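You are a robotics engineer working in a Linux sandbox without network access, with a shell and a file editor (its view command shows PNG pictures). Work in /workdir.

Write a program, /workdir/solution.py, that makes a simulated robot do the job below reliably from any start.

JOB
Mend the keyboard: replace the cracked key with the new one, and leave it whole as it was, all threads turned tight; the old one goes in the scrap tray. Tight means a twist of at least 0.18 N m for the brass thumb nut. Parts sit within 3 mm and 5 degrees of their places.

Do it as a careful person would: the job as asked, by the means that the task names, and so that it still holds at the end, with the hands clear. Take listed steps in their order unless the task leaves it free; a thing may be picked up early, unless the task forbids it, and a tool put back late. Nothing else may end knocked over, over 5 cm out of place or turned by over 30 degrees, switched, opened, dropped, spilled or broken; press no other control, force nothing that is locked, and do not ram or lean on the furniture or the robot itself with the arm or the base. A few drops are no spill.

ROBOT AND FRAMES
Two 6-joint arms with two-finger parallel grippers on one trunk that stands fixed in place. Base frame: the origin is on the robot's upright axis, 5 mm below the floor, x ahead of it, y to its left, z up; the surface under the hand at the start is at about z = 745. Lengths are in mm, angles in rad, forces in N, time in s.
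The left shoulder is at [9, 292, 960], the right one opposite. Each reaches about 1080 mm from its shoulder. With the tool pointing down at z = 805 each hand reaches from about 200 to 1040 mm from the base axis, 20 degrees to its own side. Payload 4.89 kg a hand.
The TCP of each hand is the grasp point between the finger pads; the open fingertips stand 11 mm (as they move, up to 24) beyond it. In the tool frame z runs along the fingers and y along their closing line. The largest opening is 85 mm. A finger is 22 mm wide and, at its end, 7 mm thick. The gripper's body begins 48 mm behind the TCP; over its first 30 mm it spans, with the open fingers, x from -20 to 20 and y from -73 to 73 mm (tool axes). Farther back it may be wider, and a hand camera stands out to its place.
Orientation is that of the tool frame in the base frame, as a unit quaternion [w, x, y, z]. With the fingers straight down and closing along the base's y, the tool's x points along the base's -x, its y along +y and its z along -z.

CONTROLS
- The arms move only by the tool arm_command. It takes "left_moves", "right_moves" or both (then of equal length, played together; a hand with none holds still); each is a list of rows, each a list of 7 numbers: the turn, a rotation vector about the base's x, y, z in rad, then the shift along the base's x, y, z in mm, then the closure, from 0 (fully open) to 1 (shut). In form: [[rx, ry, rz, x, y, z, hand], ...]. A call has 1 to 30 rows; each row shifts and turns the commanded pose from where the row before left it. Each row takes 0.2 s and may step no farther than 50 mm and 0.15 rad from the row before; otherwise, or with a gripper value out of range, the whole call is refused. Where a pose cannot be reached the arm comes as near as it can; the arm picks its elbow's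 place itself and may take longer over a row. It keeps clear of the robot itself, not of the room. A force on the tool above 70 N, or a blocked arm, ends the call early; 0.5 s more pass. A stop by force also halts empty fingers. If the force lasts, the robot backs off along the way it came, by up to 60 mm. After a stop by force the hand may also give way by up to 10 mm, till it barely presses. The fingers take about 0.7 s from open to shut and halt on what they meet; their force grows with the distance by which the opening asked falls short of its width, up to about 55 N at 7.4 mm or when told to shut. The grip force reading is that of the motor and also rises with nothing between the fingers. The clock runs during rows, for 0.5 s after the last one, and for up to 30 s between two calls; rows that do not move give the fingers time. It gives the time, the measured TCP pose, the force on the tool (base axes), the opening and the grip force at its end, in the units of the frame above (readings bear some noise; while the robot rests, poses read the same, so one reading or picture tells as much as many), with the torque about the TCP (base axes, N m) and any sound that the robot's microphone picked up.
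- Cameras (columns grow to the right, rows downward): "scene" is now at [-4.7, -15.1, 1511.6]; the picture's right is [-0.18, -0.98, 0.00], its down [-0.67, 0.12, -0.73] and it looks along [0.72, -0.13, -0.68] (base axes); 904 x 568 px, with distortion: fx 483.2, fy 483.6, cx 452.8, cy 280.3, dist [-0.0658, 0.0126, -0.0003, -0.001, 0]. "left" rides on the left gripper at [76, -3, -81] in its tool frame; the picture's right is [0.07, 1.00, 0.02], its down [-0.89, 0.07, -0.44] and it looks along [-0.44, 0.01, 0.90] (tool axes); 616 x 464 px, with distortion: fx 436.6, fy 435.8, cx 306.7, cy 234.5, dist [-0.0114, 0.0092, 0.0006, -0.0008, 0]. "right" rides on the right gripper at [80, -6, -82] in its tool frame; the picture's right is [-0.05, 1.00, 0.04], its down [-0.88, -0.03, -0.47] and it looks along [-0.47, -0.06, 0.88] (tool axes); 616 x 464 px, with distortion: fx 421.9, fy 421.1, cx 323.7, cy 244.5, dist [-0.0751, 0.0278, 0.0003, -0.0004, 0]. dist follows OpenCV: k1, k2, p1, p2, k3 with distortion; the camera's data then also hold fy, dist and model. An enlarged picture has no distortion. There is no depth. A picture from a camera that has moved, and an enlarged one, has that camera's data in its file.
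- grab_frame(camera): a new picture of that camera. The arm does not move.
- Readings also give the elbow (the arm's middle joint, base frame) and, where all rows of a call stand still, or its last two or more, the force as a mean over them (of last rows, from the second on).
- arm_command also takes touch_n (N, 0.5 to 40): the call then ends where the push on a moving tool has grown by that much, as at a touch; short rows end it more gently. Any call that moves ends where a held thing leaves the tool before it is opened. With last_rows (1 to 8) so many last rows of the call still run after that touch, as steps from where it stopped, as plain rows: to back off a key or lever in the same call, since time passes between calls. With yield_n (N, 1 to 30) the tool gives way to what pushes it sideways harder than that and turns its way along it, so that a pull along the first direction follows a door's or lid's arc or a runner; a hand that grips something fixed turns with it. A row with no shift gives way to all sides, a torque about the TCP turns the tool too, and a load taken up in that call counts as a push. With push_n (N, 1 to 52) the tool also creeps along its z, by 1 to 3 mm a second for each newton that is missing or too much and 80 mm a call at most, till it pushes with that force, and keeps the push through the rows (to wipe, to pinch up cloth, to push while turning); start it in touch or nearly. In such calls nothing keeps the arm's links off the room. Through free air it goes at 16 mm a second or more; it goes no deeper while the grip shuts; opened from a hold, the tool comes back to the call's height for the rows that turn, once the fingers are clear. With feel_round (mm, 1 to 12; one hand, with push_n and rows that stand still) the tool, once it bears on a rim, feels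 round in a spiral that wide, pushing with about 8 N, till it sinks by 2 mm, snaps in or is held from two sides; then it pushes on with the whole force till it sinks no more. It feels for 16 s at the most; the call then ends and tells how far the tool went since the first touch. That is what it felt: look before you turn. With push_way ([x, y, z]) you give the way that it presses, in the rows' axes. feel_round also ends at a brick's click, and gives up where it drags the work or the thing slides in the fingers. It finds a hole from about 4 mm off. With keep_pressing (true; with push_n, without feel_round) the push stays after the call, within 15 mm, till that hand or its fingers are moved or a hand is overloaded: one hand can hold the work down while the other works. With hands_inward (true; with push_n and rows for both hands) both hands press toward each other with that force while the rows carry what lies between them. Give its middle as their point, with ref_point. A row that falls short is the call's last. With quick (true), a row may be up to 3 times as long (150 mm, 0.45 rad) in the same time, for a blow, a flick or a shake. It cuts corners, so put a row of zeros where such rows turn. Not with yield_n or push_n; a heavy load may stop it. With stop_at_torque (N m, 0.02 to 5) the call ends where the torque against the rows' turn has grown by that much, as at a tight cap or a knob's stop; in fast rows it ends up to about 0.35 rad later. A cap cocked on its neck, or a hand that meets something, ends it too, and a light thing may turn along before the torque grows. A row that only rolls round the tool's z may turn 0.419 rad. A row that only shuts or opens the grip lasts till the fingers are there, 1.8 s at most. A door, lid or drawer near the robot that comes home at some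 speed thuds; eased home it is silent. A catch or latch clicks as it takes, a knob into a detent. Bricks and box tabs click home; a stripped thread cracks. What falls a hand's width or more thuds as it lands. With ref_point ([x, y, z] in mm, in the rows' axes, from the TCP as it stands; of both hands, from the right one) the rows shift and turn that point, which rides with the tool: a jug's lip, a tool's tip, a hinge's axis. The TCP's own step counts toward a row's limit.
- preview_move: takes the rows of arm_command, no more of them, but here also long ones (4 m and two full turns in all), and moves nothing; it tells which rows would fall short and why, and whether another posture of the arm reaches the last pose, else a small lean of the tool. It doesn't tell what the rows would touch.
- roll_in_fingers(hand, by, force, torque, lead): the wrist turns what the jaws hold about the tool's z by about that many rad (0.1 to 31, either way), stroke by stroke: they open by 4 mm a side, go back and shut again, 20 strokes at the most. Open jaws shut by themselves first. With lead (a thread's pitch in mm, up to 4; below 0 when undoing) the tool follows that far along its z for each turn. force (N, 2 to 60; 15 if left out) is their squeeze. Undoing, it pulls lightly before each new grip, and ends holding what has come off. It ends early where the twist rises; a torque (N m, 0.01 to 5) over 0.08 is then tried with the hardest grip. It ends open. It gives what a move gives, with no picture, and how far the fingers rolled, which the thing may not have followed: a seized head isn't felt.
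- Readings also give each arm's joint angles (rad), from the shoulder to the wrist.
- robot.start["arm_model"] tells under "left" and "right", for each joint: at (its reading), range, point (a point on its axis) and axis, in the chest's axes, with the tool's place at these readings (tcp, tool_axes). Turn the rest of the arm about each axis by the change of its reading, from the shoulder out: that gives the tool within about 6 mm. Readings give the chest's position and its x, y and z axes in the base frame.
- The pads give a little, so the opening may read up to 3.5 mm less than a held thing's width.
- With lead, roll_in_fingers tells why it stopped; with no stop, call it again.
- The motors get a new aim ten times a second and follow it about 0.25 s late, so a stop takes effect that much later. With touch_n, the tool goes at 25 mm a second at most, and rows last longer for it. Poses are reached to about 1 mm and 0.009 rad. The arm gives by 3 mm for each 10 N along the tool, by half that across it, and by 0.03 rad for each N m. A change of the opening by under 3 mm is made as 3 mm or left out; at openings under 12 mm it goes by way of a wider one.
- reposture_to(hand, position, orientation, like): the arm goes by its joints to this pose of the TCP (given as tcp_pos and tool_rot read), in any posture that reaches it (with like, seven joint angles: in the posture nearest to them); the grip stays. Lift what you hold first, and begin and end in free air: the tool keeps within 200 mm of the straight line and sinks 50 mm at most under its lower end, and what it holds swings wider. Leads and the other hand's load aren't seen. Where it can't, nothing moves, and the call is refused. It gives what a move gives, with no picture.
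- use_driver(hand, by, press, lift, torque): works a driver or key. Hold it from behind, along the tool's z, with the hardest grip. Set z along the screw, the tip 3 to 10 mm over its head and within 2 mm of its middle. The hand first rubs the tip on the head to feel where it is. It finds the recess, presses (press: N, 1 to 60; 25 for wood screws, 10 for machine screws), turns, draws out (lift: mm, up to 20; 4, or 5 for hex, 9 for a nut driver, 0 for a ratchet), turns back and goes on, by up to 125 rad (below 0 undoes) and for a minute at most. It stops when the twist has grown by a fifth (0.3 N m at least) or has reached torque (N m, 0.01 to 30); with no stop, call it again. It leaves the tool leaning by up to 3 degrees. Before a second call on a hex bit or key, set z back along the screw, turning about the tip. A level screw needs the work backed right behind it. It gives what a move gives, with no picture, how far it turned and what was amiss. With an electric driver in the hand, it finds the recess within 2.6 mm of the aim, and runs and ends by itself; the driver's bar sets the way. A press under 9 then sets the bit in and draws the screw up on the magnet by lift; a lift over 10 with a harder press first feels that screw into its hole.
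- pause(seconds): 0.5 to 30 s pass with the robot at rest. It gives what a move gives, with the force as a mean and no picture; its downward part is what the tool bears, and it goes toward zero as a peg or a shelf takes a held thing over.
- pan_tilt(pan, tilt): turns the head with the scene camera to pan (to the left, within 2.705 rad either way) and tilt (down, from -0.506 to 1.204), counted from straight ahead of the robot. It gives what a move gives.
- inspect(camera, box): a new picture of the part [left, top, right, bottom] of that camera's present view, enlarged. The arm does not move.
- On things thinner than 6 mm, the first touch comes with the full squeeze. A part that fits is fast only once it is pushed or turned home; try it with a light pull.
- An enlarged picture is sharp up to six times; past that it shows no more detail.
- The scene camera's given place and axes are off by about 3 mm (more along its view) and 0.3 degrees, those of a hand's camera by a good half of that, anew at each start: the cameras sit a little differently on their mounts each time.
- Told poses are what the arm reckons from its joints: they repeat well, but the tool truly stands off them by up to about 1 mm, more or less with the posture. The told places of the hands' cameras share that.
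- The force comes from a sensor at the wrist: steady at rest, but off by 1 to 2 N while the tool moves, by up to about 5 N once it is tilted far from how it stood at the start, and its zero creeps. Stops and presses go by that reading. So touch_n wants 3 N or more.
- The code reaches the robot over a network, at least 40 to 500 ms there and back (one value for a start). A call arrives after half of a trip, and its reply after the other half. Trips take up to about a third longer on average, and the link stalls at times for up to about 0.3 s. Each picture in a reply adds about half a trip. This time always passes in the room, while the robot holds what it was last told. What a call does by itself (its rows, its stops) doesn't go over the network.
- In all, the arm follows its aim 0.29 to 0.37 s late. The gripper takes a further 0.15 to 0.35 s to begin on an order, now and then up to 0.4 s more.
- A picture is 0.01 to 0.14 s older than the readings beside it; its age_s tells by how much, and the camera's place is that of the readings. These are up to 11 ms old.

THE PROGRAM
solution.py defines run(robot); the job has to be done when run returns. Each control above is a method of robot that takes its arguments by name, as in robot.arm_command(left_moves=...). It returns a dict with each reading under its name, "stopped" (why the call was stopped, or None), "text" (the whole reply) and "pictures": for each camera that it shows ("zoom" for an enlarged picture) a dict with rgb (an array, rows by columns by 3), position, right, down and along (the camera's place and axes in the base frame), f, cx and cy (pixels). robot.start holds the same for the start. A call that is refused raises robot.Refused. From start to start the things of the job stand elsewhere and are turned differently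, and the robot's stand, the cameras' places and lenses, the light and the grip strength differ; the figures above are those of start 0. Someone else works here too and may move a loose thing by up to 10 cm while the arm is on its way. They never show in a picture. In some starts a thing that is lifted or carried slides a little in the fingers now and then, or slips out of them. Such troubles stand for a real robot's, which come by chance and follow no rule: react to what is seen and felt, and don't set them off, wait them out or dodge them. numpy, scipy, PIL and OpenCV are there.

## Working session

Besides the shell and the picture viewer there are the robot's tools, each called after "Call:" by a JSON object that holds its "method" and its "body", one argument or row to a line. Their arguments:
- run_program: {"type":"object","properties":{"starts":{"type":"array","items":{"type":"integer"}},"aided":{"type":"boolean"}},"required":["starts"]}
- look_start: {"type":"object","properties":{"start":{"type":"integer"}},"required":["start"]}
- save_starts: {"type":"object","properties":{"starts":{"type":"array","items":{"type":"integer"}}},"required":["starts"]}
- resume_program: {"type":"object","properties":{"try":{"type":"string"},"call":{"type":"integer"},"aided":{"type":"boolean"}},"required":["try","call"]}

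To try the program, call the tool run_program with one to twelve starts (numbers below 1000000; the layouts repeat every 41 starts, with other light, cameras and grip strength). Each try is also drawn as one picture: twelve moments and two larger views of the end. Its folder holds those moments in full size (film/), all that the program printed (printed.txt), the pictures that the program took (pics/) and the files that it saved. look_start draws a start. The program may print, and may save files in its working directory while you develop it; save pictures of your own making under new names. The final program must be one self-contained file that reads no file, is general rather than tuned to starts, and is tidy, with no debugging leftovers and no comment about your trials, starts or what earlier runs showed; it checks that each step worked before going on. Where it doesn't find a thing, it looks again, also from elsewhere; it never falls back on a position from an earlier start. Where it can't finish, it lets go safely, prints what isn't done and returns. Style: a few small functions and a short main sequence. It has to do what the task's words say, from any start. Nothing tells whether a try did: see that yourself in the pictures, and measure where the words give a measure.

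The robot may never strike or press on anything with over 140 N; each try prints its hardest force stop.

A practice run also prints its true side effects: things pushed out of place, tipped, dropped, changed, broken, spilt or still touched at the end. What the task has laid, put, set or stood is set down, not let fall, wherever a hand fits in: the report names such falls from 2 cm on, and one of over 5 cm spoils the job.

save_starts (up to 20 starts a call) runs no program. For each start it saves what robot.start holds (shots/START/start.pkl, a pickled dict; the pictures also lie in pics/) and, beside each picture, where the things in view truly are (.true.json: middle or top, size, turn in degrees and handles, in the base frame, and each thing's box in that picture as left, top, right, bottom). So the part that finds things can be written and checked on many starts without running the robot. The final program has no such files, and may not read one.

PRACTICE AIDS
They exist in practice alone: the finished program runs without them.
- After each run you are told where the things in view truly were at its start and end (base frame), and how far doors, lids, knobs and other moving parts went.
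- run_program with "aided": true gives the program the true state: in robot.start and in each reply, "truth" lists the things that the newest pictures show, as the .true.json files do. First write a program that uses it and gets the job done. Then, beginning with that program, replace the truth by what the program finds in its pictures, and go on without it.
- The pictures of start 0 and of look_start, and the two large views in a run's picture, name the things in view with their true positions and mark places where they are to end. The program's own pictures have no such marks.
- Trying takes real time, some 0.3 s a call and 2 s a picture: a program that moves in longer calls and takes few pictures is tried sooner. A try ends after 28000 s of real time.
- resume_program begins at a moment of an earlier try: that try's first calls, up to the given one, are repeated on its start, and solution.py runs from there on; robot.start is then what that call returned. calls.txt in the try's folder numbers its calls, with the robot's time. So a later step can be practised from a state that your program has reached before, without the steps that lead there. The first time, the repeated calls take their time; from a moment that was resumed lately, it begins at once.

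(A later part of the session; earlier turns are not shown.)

Call:
{"method": "run_program", "body": {
  "starts": [934],
  "aided": false
}}

```text
start 934: the program ran to its end; ended at 1014 s after 211 calls; force stops 0; side effects: none; picture: runs/064_start934/film.png
truly, at the start (base frame, mm): c piano key middle [840.0, -252.0, 782.0], turned 78.0 degrees; c sharp piano key middle [815.0, -237.0, 782.0], turned 78.0 degrees; new key middle [896.0, 4.0, 762.0], turned -96.0 degrees; d sharp piano key middle [821.0, -208.0, 782.0], turned 78.0 degrees; e piano key middle [850.0, -203.0, 782.0], turned 78.0 degrees; f piano key middle [855.0, -179.0, 782.0], turned 78.0 degrees; f sharp piano key middle [830.0, -165.0, 782.0], turned 78.0 degrees; g piano key middle [860.0, -154.0, 782.0], turned 78.0 degrees; g sharp piano key middle [836.0, -137.0, 782.0], turned 78.0 degrees; a piano key middle [865.0, -130.0, 782.0], turned 78.0 degrees; a sharp piano key middle [841.0, -109.0, 782.0], turned 78.0 degrees; b piano key middle [870.0, -105.0, 782.0], turned 78.0 degrees; key stop rail middle [776.0, -163.0, 797.0], turned 78.0 degrees; name board middle [874.0, -183.0, 815.0], turned 78.0 degrees; brass thumb nut middle [755.0, -267.0, 811.0], turned 78.0 degrees; brass thumb nut middle [797.0, -59.0, 811.0], turned 78.0 degrees
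truly, at the end (base frame, mm): c piano key middle [840.0, -252.0, 782.0], turned 78.0 degrees; c sharp piano key middle [815.0, -237.0, 782.0], turned 78.0 degrees; new key middle [997.0, -2.0, 790.0], turned 79.0 degrees; d sharp piano key middle [821.0, -208.0, 782.0], turned 78.0 degrees; e piano key middle [850.0, -203.0, 782.0], turned 78.0 degrees; f piano key middle [855.0, -178.0, 782.0], turned 78.0 degrees; f sharp piano key middle [830.0, -164.0, 782.0], turned 79.0 degrees; g piano key middle [860.0, -154.0, 782.0], turned 78.0 degrees; g sharp piano key middle [836.0, -137.0, 782.0], turned 78.0 degrees; a piano key middle [865.0, -130.0, 782.0], turned 78.0 degrees; a sharp piano key middle [841.0, -109.0, 782.0], turned 79.0 degrees; b piano key middle [870.0, -105.0, 782.0], turned 79.0 degrees; key stop rail middle [727.0, -592.0, 740.0], turned 78.0 degrees; name board middle [681.0, -523.0, 758.0], turned 79.0 degrees; brass thumb nut middle [745.0, -353.0, 741.0], turned -117.0 degrees; brass thumb nut middle [797.0, -397.0, 741.0], turned -102.0 degrees
Mishap: the new key slipped out of the fingers.
Mishap: the new key or its place is out of reach.
Mishap: the new key or its place is out of reach.
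Mishap: the new key or its place is out of reach.
Mishap: the new key or its place is out of reach.
Mishap: the new key or its place is out of reach.
Mishap: the new key or its place is out of reach.
Mishap: the new key or its place is out of reach.
Mishap: the new key or its place is out of reach.
Mishap: the new key or its place is out of reach.
Mishap: the new key or its place is out of reach.
Mishap: the new key or its place is out of reach.
Stopped: the new key or its place is out of reach. Not done: put on the new key, put on the stop rail, put on the thumb nut, put on the thumb nut, put on the name board
```

```bash
cd /workdir && md5sum solution.py /tmp/solution_063.py /tmp/solution_064.py && wc -l solution.py src/* && ls runs | tail -20 && cat runs/064_start934/printed.txt && ls runs/064_start934/pics | tail -30
```

```text
788432cf62d5153122416322a8892290  solution.py
56b55c063fec759aa5500c4e216c6dc1  /tmp/solution_063.py
788432cf62d5153122416322a8892290  /tmp/solution_064.py
  1187 solution.py
    72 src/00_head.py
   143 src/10_shapes.py
    92 src/20_see.py
    88 src/25_fit.py
    38 src/26_search.py
   129 src/30_arm.py
   602 src/40_bench.py
    48 src/50_main.py
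  2399 total
061_start847
062_start847
062_start870
062_start888
062_start892
062_start898
062_start900
063_start902
063_start905
063_start908
063_start912
063_start917
063_start921
063_start926
063_start929
063_start931
063_start934
063_start938
063_start941
064_start934
Mishap: the new key slipped out of the fingers.
Mishap: the new key or its place is out of reach.
Mishap: the new key or its place is out of reach.
Mishap: the new key or its place is out of reach.
Mishap: the new key or its place is out of reach.
Mishap: the new key or its place is out of reach.
Mishap: the new key or its place is out of reach.
Mishap: the new key or its place is out of reach.
Mishap: the new key or its place is out of reach.
Mishap: the new key or its place is out of reach.
Mishap: the new key or its place is out of reach.
Mishap: the new key or its place is out of reach.
Stopped: the new key or its place is out of reach. Not done: put on the new key, put on the stop rail, put on the thumb nut, put on the thumb nut, put on the name board
210_zoom.json
210_zoom.png
212_zoom.json
212_zoom.png
214_zoom.json
214_zoom.png
217_zoom.json
217_zoom.png
219_zoom.json
219_zoom.png
221_zoom.json
221_zoom.png
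225_zoom.json
225_zoom.png
227_zoom.json
227_zoom.png
229_zoom.json
229_zoom.png
233_zoom.json
233_zoom.png
235_zoom.json
235_zoom.png
237_zoom.json
237_zoom.png
240_zoom.json
240_zoom.png
242_zoom.json
242_zoom.png
245_zoom.json
245_zoom.png
```

```bash
cd /workdir && cat src/00_head* src/30_arm* src/50_main*
```

```text
"""Replace the cracked D key of the one-octave keyboard.

The name board, the thumb nuts and the stop rail come off and wait on the table, the
cracked key goes to the scrap tray, the new key onto its pins, and all goes back on.
Things are found by matching the edges of simple solid models to the pictures.
Poses are 4 x 4 matrices in the base frame; lengths are in mm, angles in rad.
"""
from collections import namedtuple
from contextlib import suppress
from functools import cache
from itertools import product, repeat

import cv2
import numpy as np
from numpy.linalg import inv, norm
from scipy.ndimage import maximum_filter1d
from scipy.spatial.transform import Rotation

PI = np.pi
UP = np.array([0.0, 0.0, 1.0])


class Trouble(Exception):
    """A step did not work."""


# ---------------------------------------------------------------- poses

def shift(x=0.0, y=0.0, z=0.0):
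    pose = np.eye(4)
    pose[:3, 3] = x, y, z
    return pose


def turn(x=0.0, y=0.0, z=0.0):
    pose = np.eye(4)
    pose[:3, :3] = cv2.Rodrigues(np.array([x, y, z], float))[0]
    return pose


def scaled(pose, scale):
    return shift(*(scale - 1) * place(pose)) @ pose


def place(pose):
    return pose[:3, 3]


def heading(pose):
    return np.arctan2(pose[1, 0], pose[0, 0])


def carry(pose, points):
    return np.asarray(points) @ pose[:3, :3].T + place(pose)


def step_between(a, b):
    """The turn and the shift, in base axes, that lead from pose a to pose b."""
    return np.r_[Rotation.from_matrix(b[:3, :3] @ a[:3, :3].T).as_rotvec(), place(b) - place(a)]


def unit(vectors):
    return vectors / (norm(vectors, axis=-1, keepdims=True) + 1e-12)


def wrap(angle):
    return (angle + PI) % (2 * PI) - PI


DOWN = turn(y=PI)


# ---------------------------------------------------------------- arms

def lean_and_yaw(tool):
    """A tool's orientation as a lean away from straight down and a yaw about its own axis."""
    axis = np.cross(tool[:3, 2], UP)
    lean = unit(axis) * np.arccos(np.clip(-tool[2, 2], -1, 1))
    return lean, heading(turn(*-lean) @ tool @ DOWN)


def tool_at(point, yaw, lean=(0, 0, 0)):
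    return shift(*point) @ turn(*lean) @ turn(z=yaw) @ DOWN


class Arm:
    """One arm with its gripper and its camera."""

    def __init__(self, robot, side):
        self.robot, self.side = robot, side
        self.base = np.add(robot.start["chest position"], robot.start["arm_model"][side]["point"][0])
        self.rest = tool_at(self.base + [370, 50 * np.sign(self.base[1]), 240], 0)
        self.read(robot.start)
        self.closure, self.load = 0.0, None
        self.camera = Camera(robot, side, self)

    def read(self, reply):
        w, x, y, z = reply[self.side + "_tool_rot"]
        self.tool = shift(*reply[self.side + "_tcp_pos"])
        self.tool[:3, :3] = Rotation.from_quat([x, y, z, w]).as_matrix()
        self.width, self.twist = reply[self.side + "_gripper_width"], reply[self.side + "_moment"][2]
        self.force = np.array(reply[self.side + "_ft_force"])  #dev
        return reply.get("stopped")

    def send(self, steps, **options):
        """Play the steps and come to rest; tell why they were stopped, if they were."""
        rows = [[*map(float, step), self.closure] for step in (*steps, *np.zeros((2, 6)))]
        for first in range(0, len(rows), 30):
            stopped = self.read(self.robot.arm_command(**{self.side + "_moves": rows[first:first + 30]}, **options))
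            if self.load and ("left the tool" in str(stopped) or self.width < self.load.width - 5):
                part, self.load = self.load, None
                part.pose, part.known = self.tool @ part.hold, False
                raise Trouble(f"the {part.name} slipped out of the fingers")
            if stopped:
                return stopped
        return None

    def open(self, width):
        """Drive the fingers to this opening; if the gripper leaves out a small widening, ask for a little more."""
        self.closure, before = float(np.clip(1 - width / 85, 0, 1)), self.width
        if abs(min(width, 85) - before) > 1:
            self.send([np.zeros(6)])
            log('open', before, width, self.width)  #dev
            if before < width < before + 5 and self.width < before + 1:
                self.open(width + 1)

    def bearing(self, tool):
        """The direction in which the arm points from its base to hold the tool so."""
        wrist = carry(tool, [0, 0, -242]) - self.base
        return np.arctan2(wrist[1], wrist[0]) + np.sign(self.base[1]) * np.arcsin(134 / max(norm(wrist[:2]), 134))

    def roll(self, tool):
        return wrap(lean_and_yaw(tool)[1] - self.bearing(tool))

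    def links(self, tool):
        """Centres of 45 mm balls that cover the arm's underside; None if out of reach or at the other hand."""
        ahead = turn(z=self.bearing(tool))[:3, 0]
        inward = np.cross(ahead, UP) * np.sign(self.base[1])
        hand = carry(tool, [0, 0, -242])
        knee = hand - 100 * unit(np.cross(tool[:3, 2], np.cross(UP, ahead)))
        wrist = knee - 134 * inward
        span = wrist - self.base
        if not 250 < norm(span) < 803 or abs(self.roll(tool)) > 2.75 or norm(hand - place(self.rest) * [1, -1, 1]) < 190:
            return None
        along = (425 ** 2 - 392 ** 2 + span @ span) / (2 * norm(span))
        raised = np.cross(unit(span), np.cross(UP, ahead))
        elbow = self.base + along * unit(span) + np.sqrt(425 ** 2 - along ** 2) * raised - 15 * UP
        bones = [(self.base + 138 * inward - 15 * UP, elbow + 138 * inward), (elbow, wrist),
                 (wrist, knee), (knee, hand), (hand, carry(tool, [0, 0, -20])), (hand, carry(tool, [75, 0, -95]))]
        return np.vstack([np.linspace(a, b, 9) for a, b in bones])

    def path(self, a, b, stride=40):
        """Poses from a to b on a straight line, turning the way round that the wrist allows."""
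        leans = lean_and_yaw(a)[0], lean_and_yaw(b)[0]
        yaws = self.bearing(a) + self.roll(a), self.bearing(b) + self.roll(b)
        angle = abs(yaws[1] - yaws[0]) + norm(leans[1] - leans[0])
        count = 2 + int(max(norm(place(b) - place(a)) / stride, angle / 0.14))
        return [tool_at(*state) for state in
                zip(np.linspace(place(a), place(b), count), np.linspace(*yaws, count), np.linspace(*leans, count))]

    def follow(self, poses, **options):
        return self.send(map(step_between, poses, poses[1:]), **options)

    def move(self, goal, stride=40, **options):
        return self.follow(self.path(self.tool, goal, stride), **options)

    def settle(self, goal):
        """Go to a nearby pose as exactly as the arm can."""
        for _ in range(3):
            if np.all(abs(step_between(self.tool, goal)) < [0.006] * 3 + [0.6] * 3):
                return
            if self.move(goal, stride=15):
                break
        if norm(place(goal) - place(self.tool)) > 3:
            raise Trouble(f"the {self.side} arm did not get where it was sent")

    def lower(self, goal, gently, force=4):
        """Go down to the goal, the last stretch slowly, or till a touch. Returns the height left."""
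        above = shift(z=min(gently, self.tool[2, 3] - goal[2, 3])) @ goal
        self.follow(self.path(self.tool, above, 5) + self.path(above, goal, 1.5)[1:], touch_n=force)
        log('lower', round(self.tool[2, 3] - goal[2, 3], 1), self.force, self.width)  #dev
        return self.tool[2, 3] - goal[2, 3]

    def wiggle(self, radius):
        """Press lightly and feel round in a spiral, so that a held part finds its pins."""
        phase = np.linspace(0, 1, 31)
        swing = np.minimum(phase / 0.85, (1 - phase) / 0.15)
        around = radius * swing * np.exp(6j * PI * phase)
        twist = 0.005 * radius * swing * np.sin(10 * PI * phase)
        self.send(np.diff(np.c_[0 * phase, 0 * phase, twist, around.real, around.imag, 0 * phase], axis=0),
                  push_n=3, push_way=[0, 0, -1])

    def roll_nut(self, way, torque):
        """Roll a nut on (1) or off (-1) about the tool's axis till something stops it."""
        for _ in range(6):
            reply = self.robot.roll_in_fingers(hand=self.side, by=31 * way, force=15, torque=torque, lead=way)
            log('roll', reply['stopped'], reply[self.side + '_tcp_pos'], reply[self.side + '_gripper_width'], {k: v for k, v in reply.items() if 'roll' in k or 'sound' in k})  #dev
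            if self.read(reply):
                break


# ---------------------------------------------------------------- the job

def persist(bench, step, *parts):
    """Work at a step till it is done; after a mishap, free the hands and look for its parts again."""
    reason = "it does not stay in its place"
    for _ in range(12):
        try:
            bench.let_go()
            for part in parts:
                bench.locate(part)
            if step(*parts):
                return
        except Trouble as trouble:
            log('!! TROUBLE', trouble)  #dev
            print(f"Mishap: {trouble}.")
            reason = trouble
    raise Trouble(reason)


def repair_steps(bench):
    """The steps of the repair in their order, each with its parts."""
    board = bench.add("name board", BOARD_FACES, seat=BOARD_SEAT, entry=22)
    nuts = [bench.add("thumb nut", NUT_FACES, seat=seat, entry=14) for seat in NUT_SEATS]
    rail = bench.add("stop rail", RAIL_FACES, seat=RAIL_SEAT, entry=26)
    old = bench.add("cracked key", OLD_KEY_FACES, seat=KEY_SEAT)
    new = bench.add("new key", NEW_KEY_FACES, seat=KEY_SEAT, entry=26, spare=True)
    tray = bench.add("scrap tray", TRAY_FACES, spare=True)
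    return [*((bench.take_off, part) for part in (board, *nuts, rail)),
            (bench.scrap, old, tray),
            *((bench.put_on, part) for part in (new, rail, *nuts, board))]


def run(robot):
    spy(robot)  #dev
    bench, steps = Bench(robot), []
    try:
        bench.find_keyboard()
        persist(bench, bench.calibrate)
        steps = repair_steps(bench)
        while steps:
            persist(bench, *steps[0])
            del steps[0]
        print("The keyboard is mended.")
    except (Trouble, robot.Refused) as trouble:
        left = [f"{step.__name__.replace('_', ' ')} the {part.name}" for step, part, *_ in steps]
        print(f"Stopped: {trouble}. Not done:", ", ".join(left) or "the whole repair")
    bench.withdraw()
    final()  #dev
```

```bash
cd /workdir && sed -n 1,330p src/40_bench.py
```

```text
# ---------------------------------------------------------------- the bench

class Part:
    """A loose thing: where it is, where it belongs, which face it lies on and the ways to hold it."""

    def __init__(self, name, faces, scale, seat=np.eye(4), entry=0, spare=False):
        self.name, self.faces, self.scale, self.spare = name, faces, scale, spare
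        self.kind, self.seat, self.entry = faces[0].shape, scaled(seat, scale), scale * entry
        self.turns = [turn(z=yaw) for yaw in np.arange(0, 2 * PI, PI / 2 if self.kind is NUT else PI)]
        self.upsets = SLIDES if self.kind is NUT else SLIDES + TILTS
        self.pose, self.known, self.grip, self.hold = None, False, None, None
        self.screwed, self.tight = self.kind is NUT, self.kind is not NUT
        self.lie_on(0)

    def lie_on(self, face):
        self.face, (self.shape, width, depth, holds, self.period, self.favour) = face, self.faces[face]
        self.width, self.depth, self.corners = (self.scale * size for size in (width, depth, self.shape.corners))
        self.height = -self.corners[0, 2]
        self.grips = [turn(z=spin) @ tool_at([x, 0, 11 * abs(pitch) - self.depth], yaw, [0, pitch, 0]) @ shift(z=-fingertip(self.width))
                      for spin in np.arange(0, PI, max(self.period, PI / 4)) for (x, pitch), yaw in product(holds, (0, PI))]

    def next_face(self):
        """The face that comes next on the way to upright, and its frame in that of the present one."""
        face = self.face - 1 if self.kind is NUT else 0
        return face, scaled(self.shape.roll @ inv(self.faces[face].shape.roll), self.scale)

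    def turned_like(self, pose, model):
        """Of the poses that look like this one, that which is turned most like the model."""
        change = 0 if model is None else wrap(heading(model) - heading(pose))
        return pose @ turn(z=self.period * round(change / self.period))

    def gap(self, pose, frame, corners):
        """Seen from above, how far the part's middle line would be from the box with these corners in that frame."""
        points = carry(inv(frame) @ pose, np.linspace(self.corners[0], self.corners[-1], 15) * [1, 0, 0])
        return np.maximum(corners[0] - points, points - corners[-1])[:, :2].max(1).min()


class Bench:
    """The keyboard, its parts and the arms that work on them."""

    def __init__(self, robot):
        self.robot, self.arms, self.parts = robot, [Arm(robot, side) for side in ("left", "right")], []
        self.scene = self.overview = self.keyboard = self.seen = self.scale = None
        self.blocked = []

    def add(self, name, faces, **details):
        part = Part(name, faces, self.scale, **details)
        if not part.spare:
            part.pose, part.known = self.keyboard @ part.seat, True
        self.parts.append(part)
        return part

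    def at(self, x, y, z):
        return self.keyboard @ shift(*self.scale * np.array([x, y, z]))

    # -- getting to know the bench

    def find_keyboard(self):
        """Look for the keyboard with the scene camera, turning the head if need be."""
        for arm in self.arms:
            arm.move(shift(z=arm.rest[2, 3] - arm.tool[2, 3]) @ arm.tool)
            arm.move(arm.rest)
        for pan in None, 0, 0.5, -0.5:
            if pan is not None:
                self.robot.pan_tilt(pan=pan, tilt=0.85)
            self.scene = Camera(self.robot, "scene")
            self.overview = self.scene.look()
            guesses = search([self.overview], KEYBOARD, shift(680, 0, 745 - TABLE_LEVEL), 400, np.arange(0.92, 1.13, 0.04), 4)
            pose, scale, quality = best_fit([self.overview], KEYBOARD, guesses, [5, 5, 0, 0, 0, 0.05, 0.05], WIDE)
            log('scene keyboard', place(pose), heading(pose), scale, quality)  #dev
            if quality > 0.33:
                self.keyboard, self.scale = pose, scale
                return
        raise Trouble("the keyboard was not found")

    def keyboard_in(self, view):
        """Where the keyboard seems to be in one view."""
        found = search([view], KEYBOARD, self.keyboard, 30, [self.scale], 2, 3)
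        guesses = [(pose @ shift(y=y), scale) for (pose, scale), y in product(found, (0, -5, 5, -10, 10))]
        return best_fit([view], KEYBOARD, guesses, [3, 3, 5, 0, 0, 0.02])[0]

    def calibrate_hand(self, arm, scale_freedom):
        """Measure the keyboard and find how the hand's camera truly sits. Returns the keyboard's pose."""
        arm.camera.error = np.eye(4)
        point, freedom = place(self.at(0, -70, 0)), [9, 9, 9, 0, 0, 0.05, scale_freedom]
        views = self.survey(arm, point, [(-2.4, 360, 0), (0.8, 360, 0)])
        poses = [self.keyboard_in(view) for view in views]
        if not poses:
            raise Trouble("the keyboard is out of reach")
        offset = (place(poses[-1]) - place(poses[0])) / 2
        correction, sight = shift(*offset @ views[0].eye[:3, :3]), place(poses[0]) - place(views[0].eye)
        views += self.survey(arm, point, [(2.4, 170, 0), (0, 230, -0.45), (0, 230, 0.45), (-0.8, 170, 0)])
        for view in views:
            view.eye = view.eye @ correction
        guesses = [(shift(*offset + k * sight) @ poses[0], (1 + k) * self.scale) for k in {-scale_freedom, 0, scale_freedom}]
        pose, scale, _ = best_fit(views, KEYBOARD, guesses, freedom, (4, 3, 2))
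        for _ in range(3):
            pose, scale, quality = fit(views, KEYBOARD, pose, scale, freedom + [1] * 3 + [0.001] * 3, np.geomspace(4, 1, 10))
        log('calibrate', arm.side, len(views), place(pose), heading(pose), scale, quality, mils(np.eye(4), inv(camera_pose(views[0].picture)) @ views[0].eye))  #dev
        keep('cal', views, KEYBOARD, pose, scale)  #dev
        arm.camera.error = inv(camera_pose(views[0].picture)) @ views[0].eye
        if quality < 0.35:
            raise Trouble("the keyboard was not recognised")
        if yellowed_key(views, pose, scale) != "D":
            raise Trouble("the cracked key is not the D key")
        self.keyboard, self.scale = pose, scale
        return pose

    def calibrate(self):
        """Measure the keyboard, and make the three cameras agree on it."""
        near, far = self.arms_by_distance(place(self.keyboard))
        measured = self.calibrate_hand(near, 0.025)
        if norm(place(self.calibrate_hand(far, 0)) - place(measured)) > 4:
            raise Trouble("the hands do not agree on the keyboard")
        self.keyboard = measured
        self.rest()
        view = self.scene.look(carry(self.keyboard, KEYBOARD.corners))
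        view.eye = shift(*place(self.keyboard) - place(self.keyboard_in(view))) @ view.eye
        if fit([view], KEYBOARD, self.keyboard, self.scale, [0] * 7 + [1, 1, 1.5] + [0.001] * 3)[2] < 0.3:
            raise Trouble("the cameras do not agree on the keyboard")
        self.scene.error = inv(camera_pose(view.picture)) @ view.eye
        log('scene error', mils(np.eye(4), self.scene.error))  #dev
        keep('cal', [view], KEYBOARD, self.keyboard, self.scale)  #dev
        return True

    # -- moving about

    def clearance(self, arm, tool, load=None):
        """How far the arm and its load stay from the leaflet stand behind the keyboard; below 0 if out of reach."""
        links = arm.links(tool)
        if links is None:
            return -np.inf
        points = links if load is None else np.vstack([links, carry(tool, load)])
        x, y, z = carry(inv(self.at(0, 0, TABLE_LEVEL)), points).T
        gaps = np.max([abs(x) - 340, z - 290, 100 + 0.43 * z - 0.9 * y, y - 390], axis=0)
        return np.min(gaps - 45 * (np.arange(len(points)) < len(links)))

    def hover(self, tool, load=None):
        """The tool's pose raised so that its load, or the fingers, pass over the keyboard."""
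        lowest = tool[2, 3] - 42 if load is None else carry(tool, load)[:, 2].min()
        return shift(z=max(self.at(0, 0, 32)[2, 3] - lowest, 0)) @ tool

    def travel(self, arm, goal):
        """Go to the goal, over the leaflet stand where it is in the way, with the other arm at rest."""
        if goal is not arm.rest:
            self.rest(but=arm)
        load = arm.load and carry(arm.load.hold, arm.load.corners)
        line = arm.path(self.hover(arm.tool, load), goal)
        lifts = [next((z for z in range(0, 300, 20) if self.clearance(arm, shift(z=z) @ pose, load) > 0), 0) for pose in line]
        stops = [arm.tool] + [shift(z=z) @ pose for z, pose in zip(maximum_filter1d(lifts, 3), line)] + [goal]
        legs = [arm.path(a, b, 20 if arm.load else 40)[1:] for a, b in zip(stops, stops[1:]) if not np.allclose(a, b)]
        stopped = arm.follow(sum(legs, [arm.tool]))
        log('travel', arm.side, place(goal), 'lift', max(lifts), 'miss', mils(goal, arm.tool), stopped)  #dev
        if stopped or norm(place(arm.tool) - place(goal)) > 15:
            raise Trouble(f"the {arm.side} arm's way was blocked")

    def rest(self, but=None):
        for arm in self.arms:
            if arm is not but and norm(place(arm.tool) - place(arm.rest)) > 20:
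                self.travel(arm, arm.rest)

    def others(self, part):
        return [other for other in self.parts if other is not part and other.known]

    def is_free(self, part, points, margin):
        """Whether the points keep the margin from the keyboard and the other parts."""
        things = [(BODY, self.keyboard)] + [(other.shape, other.pose) for other in self.others(part) if other.kind is not TRAY]
        return not any(shape.touches(carry(inv(pose), points) / self.scale, margin) for shape, pose in things)

    def effort(self, arm, part, grip, pose):
        """How awkward it is for the arm to hold the part at the pose; infinite if it can't."""
        tool, load = pose @ grip, carry(inv(grip), part.corners)
        room = min(self.clearance(arm, tool), self.clearance(arm, shift(z=25) @ self.hover(tool, load)))
        lean, home = norm(lean_and_yaw(tool)[0]), self.is_home(part, pose)
        offset, on_stud = norm(carry(grip, fingertip(part.width) * UP)[:2]), home and part.kind is NUT
        if room < -35 or lean > 1 or (on_stud and (offset > 1 or abs(arm.roll(tool)) > 2.4)):
            return np.inf
        hand = carry(tool, np.vstack([fingers(round(part.width + 8)).points, WRIST])) + 2 * UP
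        short = next((z for z in (0, part.depth - 4) if home or self.is_free(part, hand + z * UP, 2)), np.inf)
        slant = lean * (20 if on_stud else 1) + 6 * max(-tool[2, 0] - 0.45, 0)
        return (max(20 - room, 0) + max(-20 * room, 0) + 50 * slant + 8 * short
                + 25 * offset / part.corners.max() + 0.02 * norm(place(tool) - arm.base) + abs(arm.roll(tool)))

    def stance(self, arm, part, grip):
        """The part's pose once it is gripped: level, but a key close to the keyboard tipped away from it."""
        tips = (0, -0.2, 0.2, -0.4, 0.4) if part.kind is KEY and not self.is_home(part, part.pose) else (0,)
        middle, roll = shift(z=-part.depth / 2), 0 if part.face else np.arcsin(part.pose[2, 1])
        return min((part.pose @ middle @ turn(x=tip - roll) @ inv(middle) for tip in tips),
                   key=lambda pose: self.effort(arm, part, grip, pose))

    def plan(self, part, goals, arms):
        """The easiest arm, grip and pose for taking the part to a goal, or first to a stopover if no grip serves for both ends."""
        def rate(poses):
            return np.transpose([(self.effort(arm, part, grip, pose), arm.roll(pose @ grip)) for (arm, grip), pose in zip(holds, poses)])

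        def legs(a, ends):
            return [a[0] + b[0] + 3 * abs(a[1] - b[1]) for b in ends]

        holds = list(product(arms, part.grips))
        start, ends = rate(self.stance(arm, part, grip) for arm, grip in holds), [rate(repeat(goal)) for goal in goals]
        efforts = legs(start, ends)
        stops = self.stopovers(part) if np.min(efforts, initial=np.inf) > 140 else []
        for stop in map(rate, map(repeat, stops)):
            efforts.append(legs(start, [stop])[0] + np.min(legs(stop, ends), initial=np.inf))
        if np.all(np.isinf(efforts)):
            raise Trouble(f"the {part.name} or its place is out of reach")
        pose, hold = divmod(np.argmin(efforts), len(holds))
        return *holds[hold], (goals + stops)[pose]

    # -- looking

    def survey(self, arm, point, stations):
        """Views of the point from the stations (roll of the wrist, distance, sideways lean) that the arm reaches."""
        views, bearing = [], arm.bearing(tool_at(point, 0))
        for roll, distance, sideways in stations:
            tools = [tool_at(point, bearing + roll, carry(turn(z=bearing), [sideways, -outward, 0]))
                     @ shift(0.35 * distance - 78, 0, 81 - 0.94 * distance) for outward in np.arange(0, 0.8, 0.1)]
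            tool = next((tool for tool in tools if self.clearance(arm, tool) > 0), None)
            if tool is not None:
                self.travel(arm, tool)
                arm.open(85)
                views.append(arm.camera.look())
        return views

    def arms_by_distance(self, point):
        return sorted(self.arms, key=lambda arm: norm(arm.base - point))

    def close_views(self, part, point):
        """Views of the point from several sides, by the nearest hand that can take them."""
        for arm in self.arms_by_distance(point):
            views = self.survey(arm, point, [(roll, 220 + 0.6 * part.corners.max(), 0) for roll in (-1.9, 0, 1.9)])
            if len(views) > 1:
                return views
        return []

    def may_be(self, part, views, pose):
        """Whether what is at the pose can be the part: not its twin, not inside something or afloat, and with its marks."""
        middle, points = carry(pose, [part.corners.mean(0)]), carry(pose, self.scale * part.shape.points)
        x, y, z = carry(inv(self.keyboard), middle[0]) / self.scale
        if part.kind is TRAY:
            return z < TABLE_LEVEL + 22 and part.gap(pose, self.keyboard, self.scale * BODY.corners) > 0
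        home, over = self.is_home(part, pose), abs(x) < 110 and -225 < y < 75
        if over and z < (-22 if home else -10) or not (home or self.is_free(part, middle, 0)):
            return False
        if any(twin.kind is part.kind and part.gap(pose, twin.pose, twin.corners) < 0 for twin in self.others(part)):
            return False
        if part.kind is NUT and not home:
            return self.is_free(part, points, -3) and (z < -30 or not self.is_free(part, points - 10 * UP, 0))
        if over and self.is_free(part, points, 12):
            return False
        if part.kind is BOARD and part.face:
            return reads_along(views, pose, self.scale) == (part.face == 1)
        low, high = (0.18, np.inf) if part.spare else (-0.2, 0.02)
        return part.shape is not KEY or low < front_tint(views, pose, self.scale) < high

    def floors(self, part, point):
        """Planes near the point on which the part may lie: the table, and after a fall the keyboard or a slope off it."""
        x, y, _ = carry(inv(self.keyboard), point) / self.scale
        fell = part.pose is not None and abs(x) < 240
        levels = [TABLE_LEVEL + 3, -30, -12, 0, 14] if fell else [TABLE_LEVEL + 3]
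        slopes = np.copysign([0.3, 0.45], x) if fell and part.kind is not NUT else []
        return ([self.at(x, y, z) for z in levels]
                + [self.at(np.copysign(113, x), y, -6) @ turn(y=slope) @ shift(np.copysign(50, x)) for slope in slopes])

    def sightings(self, part, views, point, radius, face):
        """Likely places near the point for the part on this face: quality, face and pose.
        A seated rail or key hides some of its edges, which the quality allows for."""
        part.lie_on(face)
        guesses = [] if part.pose is None or face else [self.keyboard @ part.seat]
        ends = [turn(z=yaw) for yaw in np.arange(0, part.period, PI)]
        for floor in self.floors(part, point):
            top = floor @ shift(z=part.height)
            found = search(views, part.shape, top, radius, [self.scale], 2.5, 40)
            poses = [part.turned_like(pose, part.pose) @ end for (pose, _), end in product(found, ends)]
            guesses += [pose for pose in poses if self.may_be(part, views, pose)][:4 * len(ends)]
            guesses += [] if part.pose is None else [top @ turn(z=heading(part.pose) - heading(top))]
        freedom = [5, 5, 7, 0.1, 0.1, 0.05, 0.005] if len(views) > 1 else [5, 5, 2, 0, 0, 0.05]
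        fits = [fit(views, part.shape, guess, self.scale, freedom, WIDE + FINE[2:]) for guess in guesses]
        return [(quality * (1.5 if part.shape in (RAIL, KEY) and self.is_home(part, pose) else part.favour), face, pose)
                for pose, _, quality in fits if self.may_be(part, views, pose)]

    def spot(self, part, views, point, radius):
        """The best of the sightings on any face."""
        found = [one for face in range(len(part.faces)) if views for one in self.sightings(part, views, point, radius, face)]
        spotted(self, part, views, found, point)  #dev
        quality, face, pose = max(found, key=lambda one: one[0], default=(0, 0, None))
        if part.faces is NEW_KEY_FACES and face:
            face = white_side(views, pose, self.scale) or face
            log('white side', white_side(views, pose, self.scale))  #dev
        return quality, face, pose

    def whereabouts(self, part):
        """Points near which to look for the part: where it last was, where the scene camera spots it, then all round."""
        if part.pose is not None:
            yield np.r_[place(part.pose)[:2], self.at(0, 0, -20)[2, 3]]
        self.rest()
        sides = [place(self.at(x, -50, TABLE_LEVEL)) for x in (300, -300)]
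        views = [self.scene.look(side + 330 * np.array([[1, 0, 0], [0, 1, 0], [-1, 0, 0], [0, -1, 0]])) for side in sides]
        found = [self.spot(part, [view], side, 200) for view, side in zip(views, sides)]
        yield from (place(pose) for quality, _, pose in sorted(found, key=lambda one: -one[0]) if quality > 0.2)
        yield from (place(self.at(x, y, -20)) for x, y in product((200, 400, 0, -200, -400), (-10, -180)))

    def locate(self, part):
        """Find the part, on the table or on the keyboard, unless its place is known."""
        if part.known:
            return
        for point in self.whereabouts(part):
            quality, face, pose = self.spot(part, self.close_views(part, point), point, 125)
            if 0.27 < quality <= 0.35:
                quality, face, pose = self.spot(part, self.close_views(part, place(pose)), place(pose), 40)
            if quality > 0.35:
                part.lie_on(face)
                part.pose, part.known = part.turned_like(pose, self.keyboard if part.period == ROUND else pose), True
                part.screwed = part.screwed and self.is_home(part, pose)
                return
        raise Trouble(f"the {part.name} was not found")

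    def look(self, arm, part):
        """Views of the part by the hand's camera and by the scene camera, both tied to the keyboard."""
        hand, scene = arm.camera.look(), self.scene.look(carry(part.pose, part.corners), arm)
        self.seen = fit([hand], BODY, self.keyboard, self.scale, [1, 1, 0.5, 0, 0, 0.003], FINE[1:])[0]
        fit([scene], BODY, self.seen, self.scale, [0] * 7 + [1.5, 1.5], FINE[1:])
        log('look', mils(np.eye(4), inv(self.keyboard @ part.seat) @ self.seen @ part.seat), place(inv(camera_pose(scene.picture) @ self.scene.error) @ scene.eye))  #dev
        keep('seat', [hand, scene], BODY, self.seen, self.scale, self.keyboard)  #dev
        return [hand, scene]

    def confirm(self, views, part, freedom, upsets=(shift(),)):
        """Correct the part's pose by both views, or else by the hand's alone; it counts as lost if it isn't there.
        A nut on its thread can only have moved along the stud."""
        if part.screwed:
```

```bash
cd /workdir && sed -n 330,610p src/40_bench.py; ls runs/064_start934 runs/064_start934/film
```

```text
        if part.screwed:
            freedom, upsets = [0.35, 0.35, 3], [shift(), shift(z=5)]
        for chosen in views, views[:1]:
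            pose, _, quality = best_fit(chosen, part.shape, [(part.pose @ upset, self.scale) for upset in upsets], freedom)
            log('confirm', len(chosen), part.name, round(quality, 2), 'moved', mils(np.eye(4), inv(part.pose) @ pose), error(part, pose))  #dev
            keep('conf', chosen, part.shape, pose, self.scale, part.pose)  #dev
            part.known = quality > 0.27
            if part.known:
                part.pose = pose
                return
        raise Trouble(f"the {part.name} is not where it was")

    def is_bare(self, part, spot):
        """Whether the table showed one even colour round the spot where the part would lie."""
        foot = np.dstack(np.meshgrid(np.linspace(-1, 1, 30) * (part.corners.max() + 10), np.arange(-20, 21, 5), 0))
        patch = sample(self.overview.image, self.overview.pixels(carry(spot, foot)))
        return np.percentile(norm(patch - np.median(patch, axis=(0, 1)), axis=2), 95) < 0.45

    def parking(self, part, tilt=np.eye(4)):
        """Poses for the part on free places of the table beside the keyboard; the nearest are kept for the nuts."""
        columns = (-180, -210) if part.kind is NUT else np.arange(-240, -400, -50) - abs(part.shape.corners).max()
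        spots = [self.at(x, y, TABLE_LEVEL) for y, x in product(range(-175, 25, 28), columns)]
        spots = [spot for spot in spots if all(part.gap(spot, other.pose, other.corners) > 36 for other in self.others(part))]
        spots = [spot for spot in spots if all(part.gap(spot, *box) > 20 for box in self.blocked)]
        spots = [spot for spot in spots if self.is_bare(part, spot)] or spots
        return [spot @ about @ shift(z=-carry(tilt, part.corners)[:, 2].min()) @ tilt for spot, about in product(spots, part.turns)]

    # -- handling

    def is_home(self, part, pose):
        return norm(place(inv(self.keyboard @ part.seat) @ pose)[:2]) < 5

    def opening(self, part):
        """How wide to open for the part: a key's neighbours leave the fingers little room."""
        return part.width + (max(15.3 * self.scale - 12, 3.2) if part.shape is KEY and self.is_home(part, part.pose) else 8)

    def stroke(self, arm, nut, way, steps):
        """Bring the open hand to the start of a stroke about the nut's stud. Returns the stroke's poses."""
        tools = [nut.pose @ turn(z=way * angle) @ nut.grip for angle in np.linspace(0.5, -0.5, steps + 1)]
        arm.open(self.opening(nut))
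        arm.settle(tools[0])
        return tools

    def spin(self, arm, nut, way, torque):
        """Run the nut on (1) or off (-1): an upright hand rolls it, a slanting one swings round the stud."""
        if norm(lean_and_yaw(nut.grip)[0]) < 0.01:
            return arm.roll_nut(way, torque)
        for _ in range(45):
            tools = self.stroke(arm, nut, way, 7)
            arm.open(0)
            if arm.follow(tools, stop_at_torque=torque):
                break
            log('stroke', arm.tool[2, 3], arm.width, arm.twist, arm.force)  #dev
            nut.pose[2, 3] = np.clip(nut.pose[2, 3] - way / (2 * PI), *(self.seen @ nut.seat)[2, 3] + np.array([1, 6]))

    def tighten(self, arm, nut):
        """Turn the seated nut on in small steps. Returns the greatest twist (N m) that it bore,
        as a mean over ten steps, since single readings jitter under a hard grip."""
        tools, twists, borne = self.stroke(arm, nut, 1, 50), [], 0
        zero = arm.twist
        arm.open(0)
        for step in zip(tools, tools[1:]):
            if borne > 0.38 or arm.follow(step):
                break
            twists.append(arm.twist - zero)
            borne = max(borne, sum(twists[-10:]) / 10)
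        log('tighten', borne, np.round(100 * np.array(twists)).astype(int).tolist(), arm.width)  #dev
        print(f"The {nut.name} bore a twist of {borne:.2f} N m.")
        return borne

    def take(self, arm, part, grip):
        """Grip the part, unscrew it if need be, and lift it."""
        self.travel(arm, self.hover(self.stance(arm, part, grip) @ grip))
        arm.open(self.opening(part))
        self.confirm(self.look(arm, part), part, [3, 3, 0.7, 0, 0, 0.02])
        tool = self.stance(arm, part, grip) @ grip
        arm.settle(self.hover(tool))
        if arm.lower(tool, gently=8, force=5) > part.depth - 3:
            part.known = False
            raise Trouble(f"the fingers met something over the {part.name}")
        part.grip, part.hold = grip, inv(shift(z=arm.tool[2, 3] - tool[2, 3]) @ grip)
        if part.screwed:
            part.tight = False
            self.spin(arm, part, -1, torque=0.6)
        arm.open(0)
        log('grip', part.name, arm.width, part.width)  #dev
        if abs(arm.width - part.width) > 4:
            part.known = False
            raise Trouble(f"the fingers missed the {part.name}")
        if part.screwed:
            arm.move(shift(z=3) @ arm.tool, stride=0.4)
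        arm.load, part.screwed = part, False
        if arm.move(self.hover(arm.tool, carry(part.hold, part.corners)), stride=5, touch_n=15):
            arm.load, part.screwed = None, part.shape is NUT
            raise Trouble(f"the {part.name} is stuck")

    def carry_over(self, arm, goal):
        part = arm.load
        self.travel(arm, self.hover(goal @ inv(part.hold), carry(part.hold, part.corners)))
        part.pose = arm.tool @ part.hold

    def release(self, arm, part):
        """Let go, draw back, and see where the part has come to lie."""
        arm.load = None
        arm.open(self.opening(part))
        arm.move(self.hover(arm.tool), stride=12)
        upsets = part.upsets if self.is_home(part, part.pose) else [shift()]
        self.confirm(self.look(arm, part), part, [3, 3, 2, 0.02, 0.02, 0.02], upsets)

    def lay(self, arm, goal):
        """Set the held part down; a place where that fails is not tried again."""
        part = arm.load
        self.blocked.append((goal, part.corners))
        self.carry_over(arm, goal)
        if arm.lower(shift(z=-10) @ goal @ inv(part.hold), gently=25) > 28:
            raise Trouble(f"something is in the way of the {part.name}")
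        self.blocked.pop()
        part.pose = goal
        self.release(arm, part)

    def insert(self, arm, goal):
        """Bring the held part down over its pins, stud or slots.
        The last tries aim to either side along the part, where the pictures tell least."""
        part = arm.load
        slack = 10.5 * self.scale if part.shape is NUT else 7
        for aside in 0, 0, -3, 3:
            self.carry_over(arm, goal)
            self.confirm(self.look(arm, part), part, [2, 0.7, 3, 0.003, 0.05, 0.005], part.upsets)
            part.hold = inv(arm.tool) @ part.pose
            tool = self.seen @ inv(self.keyboard) @ goal @ shift(aside) @ inv(part.hold)
            arm.settle(self.hover(tool, carry(part.hold, part.corners)))
            log('aligned', mils(tool, arm.tool), error(part, arm.tool @ part.hold, True))  #dev
            for radius in 0, 1.5, 2, 2.5:
                if radius and part.shape is NUT:
                    arm.send(np.zeros((5, 6)), push_n=5, feel_round=3)
                elif radius:
                    arm.wiggle(radius)
                if arm.lower(shift(z=tool[2, 3] - 4 - arm.tool[2, 3]) @ arm.tool, part.entry + 8, 6 if radius else 4) < 4 + slack:
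                    part.pose = goal
                    return
        raise Trouble(f"the {part.name} does not go into its place")

    def screw_on(self, arm, nut):
        """Grip the nut anew, deep and true to its stud, and turn it tight."""
        arm.load, nut.screwed = None, True
        arm.open(self.opening(nut))
        seated = self.seen @ inv(self.keyboard) @ nut.pose
        nut.pose = seated @ shift(z=6)
        arm.settle(nut.pose @ nut.grip)
        self.spin(arm, nut, 1, torque=0.25)
        nut.pose = seated @ shift(z=1.5)
        nut.tight = any(self.tighten(arm, nut) > enough for enough in (0.3, 0.25, 0.2))
        nut.pose = seated

    def mount(self, arm, goal):
        part = arm.load
        self.insert(arm, goal)
        if part.shape is NUT:
            self.screw_on(arm, part)
        self.release(arm, part)
        log('mounted', part.name, mils(np.eye(4), inv(self.seen @ part.seat) @ part.pose))  #dev

    def let_go(self):
        """Lay down what the hands hold and lift them clear."""
        for arm in self.arms:
            if arm.load:
                effort, spot = self.easiest_stopover(arm, arm.load, inv(arm.load.hold))
                if effort == np.inf:
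                    raise Trouble(f"no place for the {arm.load.name} is in reach")
                self.lay(arm, spot)
            elif self.parts and self.hover(arm.tool)[2, 3] > arm.tool[2, 3] + 5:
                arm.open(arm.width + 5 * (arm.closure == 1))
                arm.move(self.hover(arm.tool), stride=12)

    def withdraw(self):
        """Move the hands clear; a part that can't be laid in a free place is set down where it is."""
        with suppress(Trouble):
            self.let_go()
        for arm in self.arms:
            with suppress(Trouble):
                if arm.load:
                    arm.lower(shift(z=-400) @ arm.tool, gently=0)
                    self.release(arm, arm.load)
        with suppress(Trouble):
            self.rest()

    def stopovers(self, part):
        """Places to lay the part down on its way, on the table or on the keyboard's cheeks."""
        perches = [self.at(x, y, -6) @ shift(z=part.height) for x, y in PERCHES.get(part.shape, [])]
        return self.parking(part) + [spot @ about for spot, about in product(perches, part.turns)]

    def easiest_stopover(self, arm, part, grip):
        """The least effort with which the arm can lay the part down, and where."""
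        return min(((self.effort(arm, part, grip, spot), spot) for spot in self.stopovers(part)), key=lambda rated: rated[0])

    def bring(self, part, goals, finish, arms=None):
        """Take the part to one of the goals and finish there, or lay it down on the way."""
        arm, grip, pose = self.plan(part, goals, arms or self.arms)
        log('== bring', part.name, arm.side, 'lean', lean_and_yaw(pose @ grip)[0], 'at', place(grip), 'to', place(inv(self.keyboard) @ pose))  #dev
        self.take(arm, part, grip)
        if any(pose is goal for goal in goals):
            finish(arm, pose)
        else:
            self.lay(arm, pose)

    def swing_over(self, nut):
        """Turn a fallen nut a quarter towards upright by swinging the hand."""
        def lay_turned(arm, goal):
            nut.hold = nut.hold @ frame
            nut.lie_on(face)
            self.lay(arm, goal @ frame)

        face, frame = nut.next_face()
        self.bring(nut, self.parking(nut, inv(frame))[::5], lay_turned)

    def hand_over(self, part):
        """Right a fallen key, rail or board: one hand holds it up, and the other takes it by its top."""
        def pass_on(_, goal):
            self.carry_over(giver, goal)
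            part.pose, part.hold = part.pose @ frame, part.hold @ frame
            part.lie_on(face)
            grip = min(part.grips, key=lambda grip: self.effort(taker, part, grip, part.pose)
                       + self.easiest_stopover(taker, part, grip)[0])
            taker.open(part.width + 20)
            taker.move(part.pose @ grip @ shift(z=-100))
            taker.move(part.pose @ grip, stride=5, touch_n=5)
            taker.open(0)
            if abs(taker.width - part.width) > 4:
                taker.open(part.width + 20)
                raise Trouble(f"the {taker.side} hand missed the {part.name}")
            giver.load, taker.load, part.hold = None, part, inv(grip)
            giver.open(giver.width + 12)
            giver.move(giver.tool @ shift(z=-100), stride=12)

        face, frame = part.next_face()
        giver, taker = sorted(self.arms, key=lambda arm: min(self.effort(arm, part, grip, self.stance(arm, part, grip))
                                                             for grip in part.grips))
        meeting = shift(480, 0, self.at(0, 0, 260)[2, 3]) @ turn(z=0.6) @ turn(x=np.sign(giver.base[1]) * PI / 4)
        goals = [meeting @ about @ inv(frame) for about in part.turns]
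        self.bring(part, [goal for goal in goals if goal[2, 2] > 0], pass_on, [giver])

    # -- the steps of the job: each tells whether it is done, and works towards that if it isn't

    def take_off(self, part):
        done = part.gap(part.pose, self.keyboard, self.scale * BODY.corners) > 0
        return done or self.bring(part, self.parking(part), self.lay)

    def put_on(self, part):
        if part.face:
            return self.swing_over(part) if part.kind is NUT else self.hand_over(part)
        miss = step_between(np.eye(4), inv(self.seen @ part.seat) @ part.pose)
        angles = [0.08, 0.08, PI] if part.shape is NUT else [0.08, 0.04, 0.04]
        done = np.all(abs(miss[:5]) < [*angles, 2.5, 2.5]) and miss[5] < 3.5 and part.tight
        turns = part.turns if part.shape is NUT else [np.eye(4)]
        return done or self.bring(part, [self.keyboard @ part.seat @ about for about in turns], self.mount)

    def scrap(self, part, tray):
        def is_inside():
            corners = carry(inv(tray.pose) @ part.pose, part.corners)
            return np.all(abs(corners[:, :2]) < tray.corners[-1, :2]) and corners[:, 2].mean() < 0

        def lay_in_tray(arm, goal):
            inside = inv(tray.pose) @ goal
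            self.carry_over(arm, goal)
            self.confirm(self.look(arm, tray), tray, [3, 3, 0.5, 0, 0, 0.02])
            tray.known = False         # it gets a closer look once the hand is empty,
            self.lay(arm, tray.pose @ inside)
            part.known = is_inside()   # and so does the key if it seems to have missed

        return is_inside() or self.bring(part, [tray.pose @ about @ shift(10 * self.scale, y, part.height - 22 * self.scale)
                                                for about, y in product(part.turns, (-8, 8))], lay_in_tray)


runs/064_start934:
calls.txt
film
film.png
pics
printed.txt
solution.py

runs/064_start934/film:
00_0s.png
01_18s.png
02_47s.png
03_69s.png
04_92s.png
05_129s.png
06_228s.png
07_454s.png
08_595s.png
09_701s.png
10_881s.png
11_1014s.png
```

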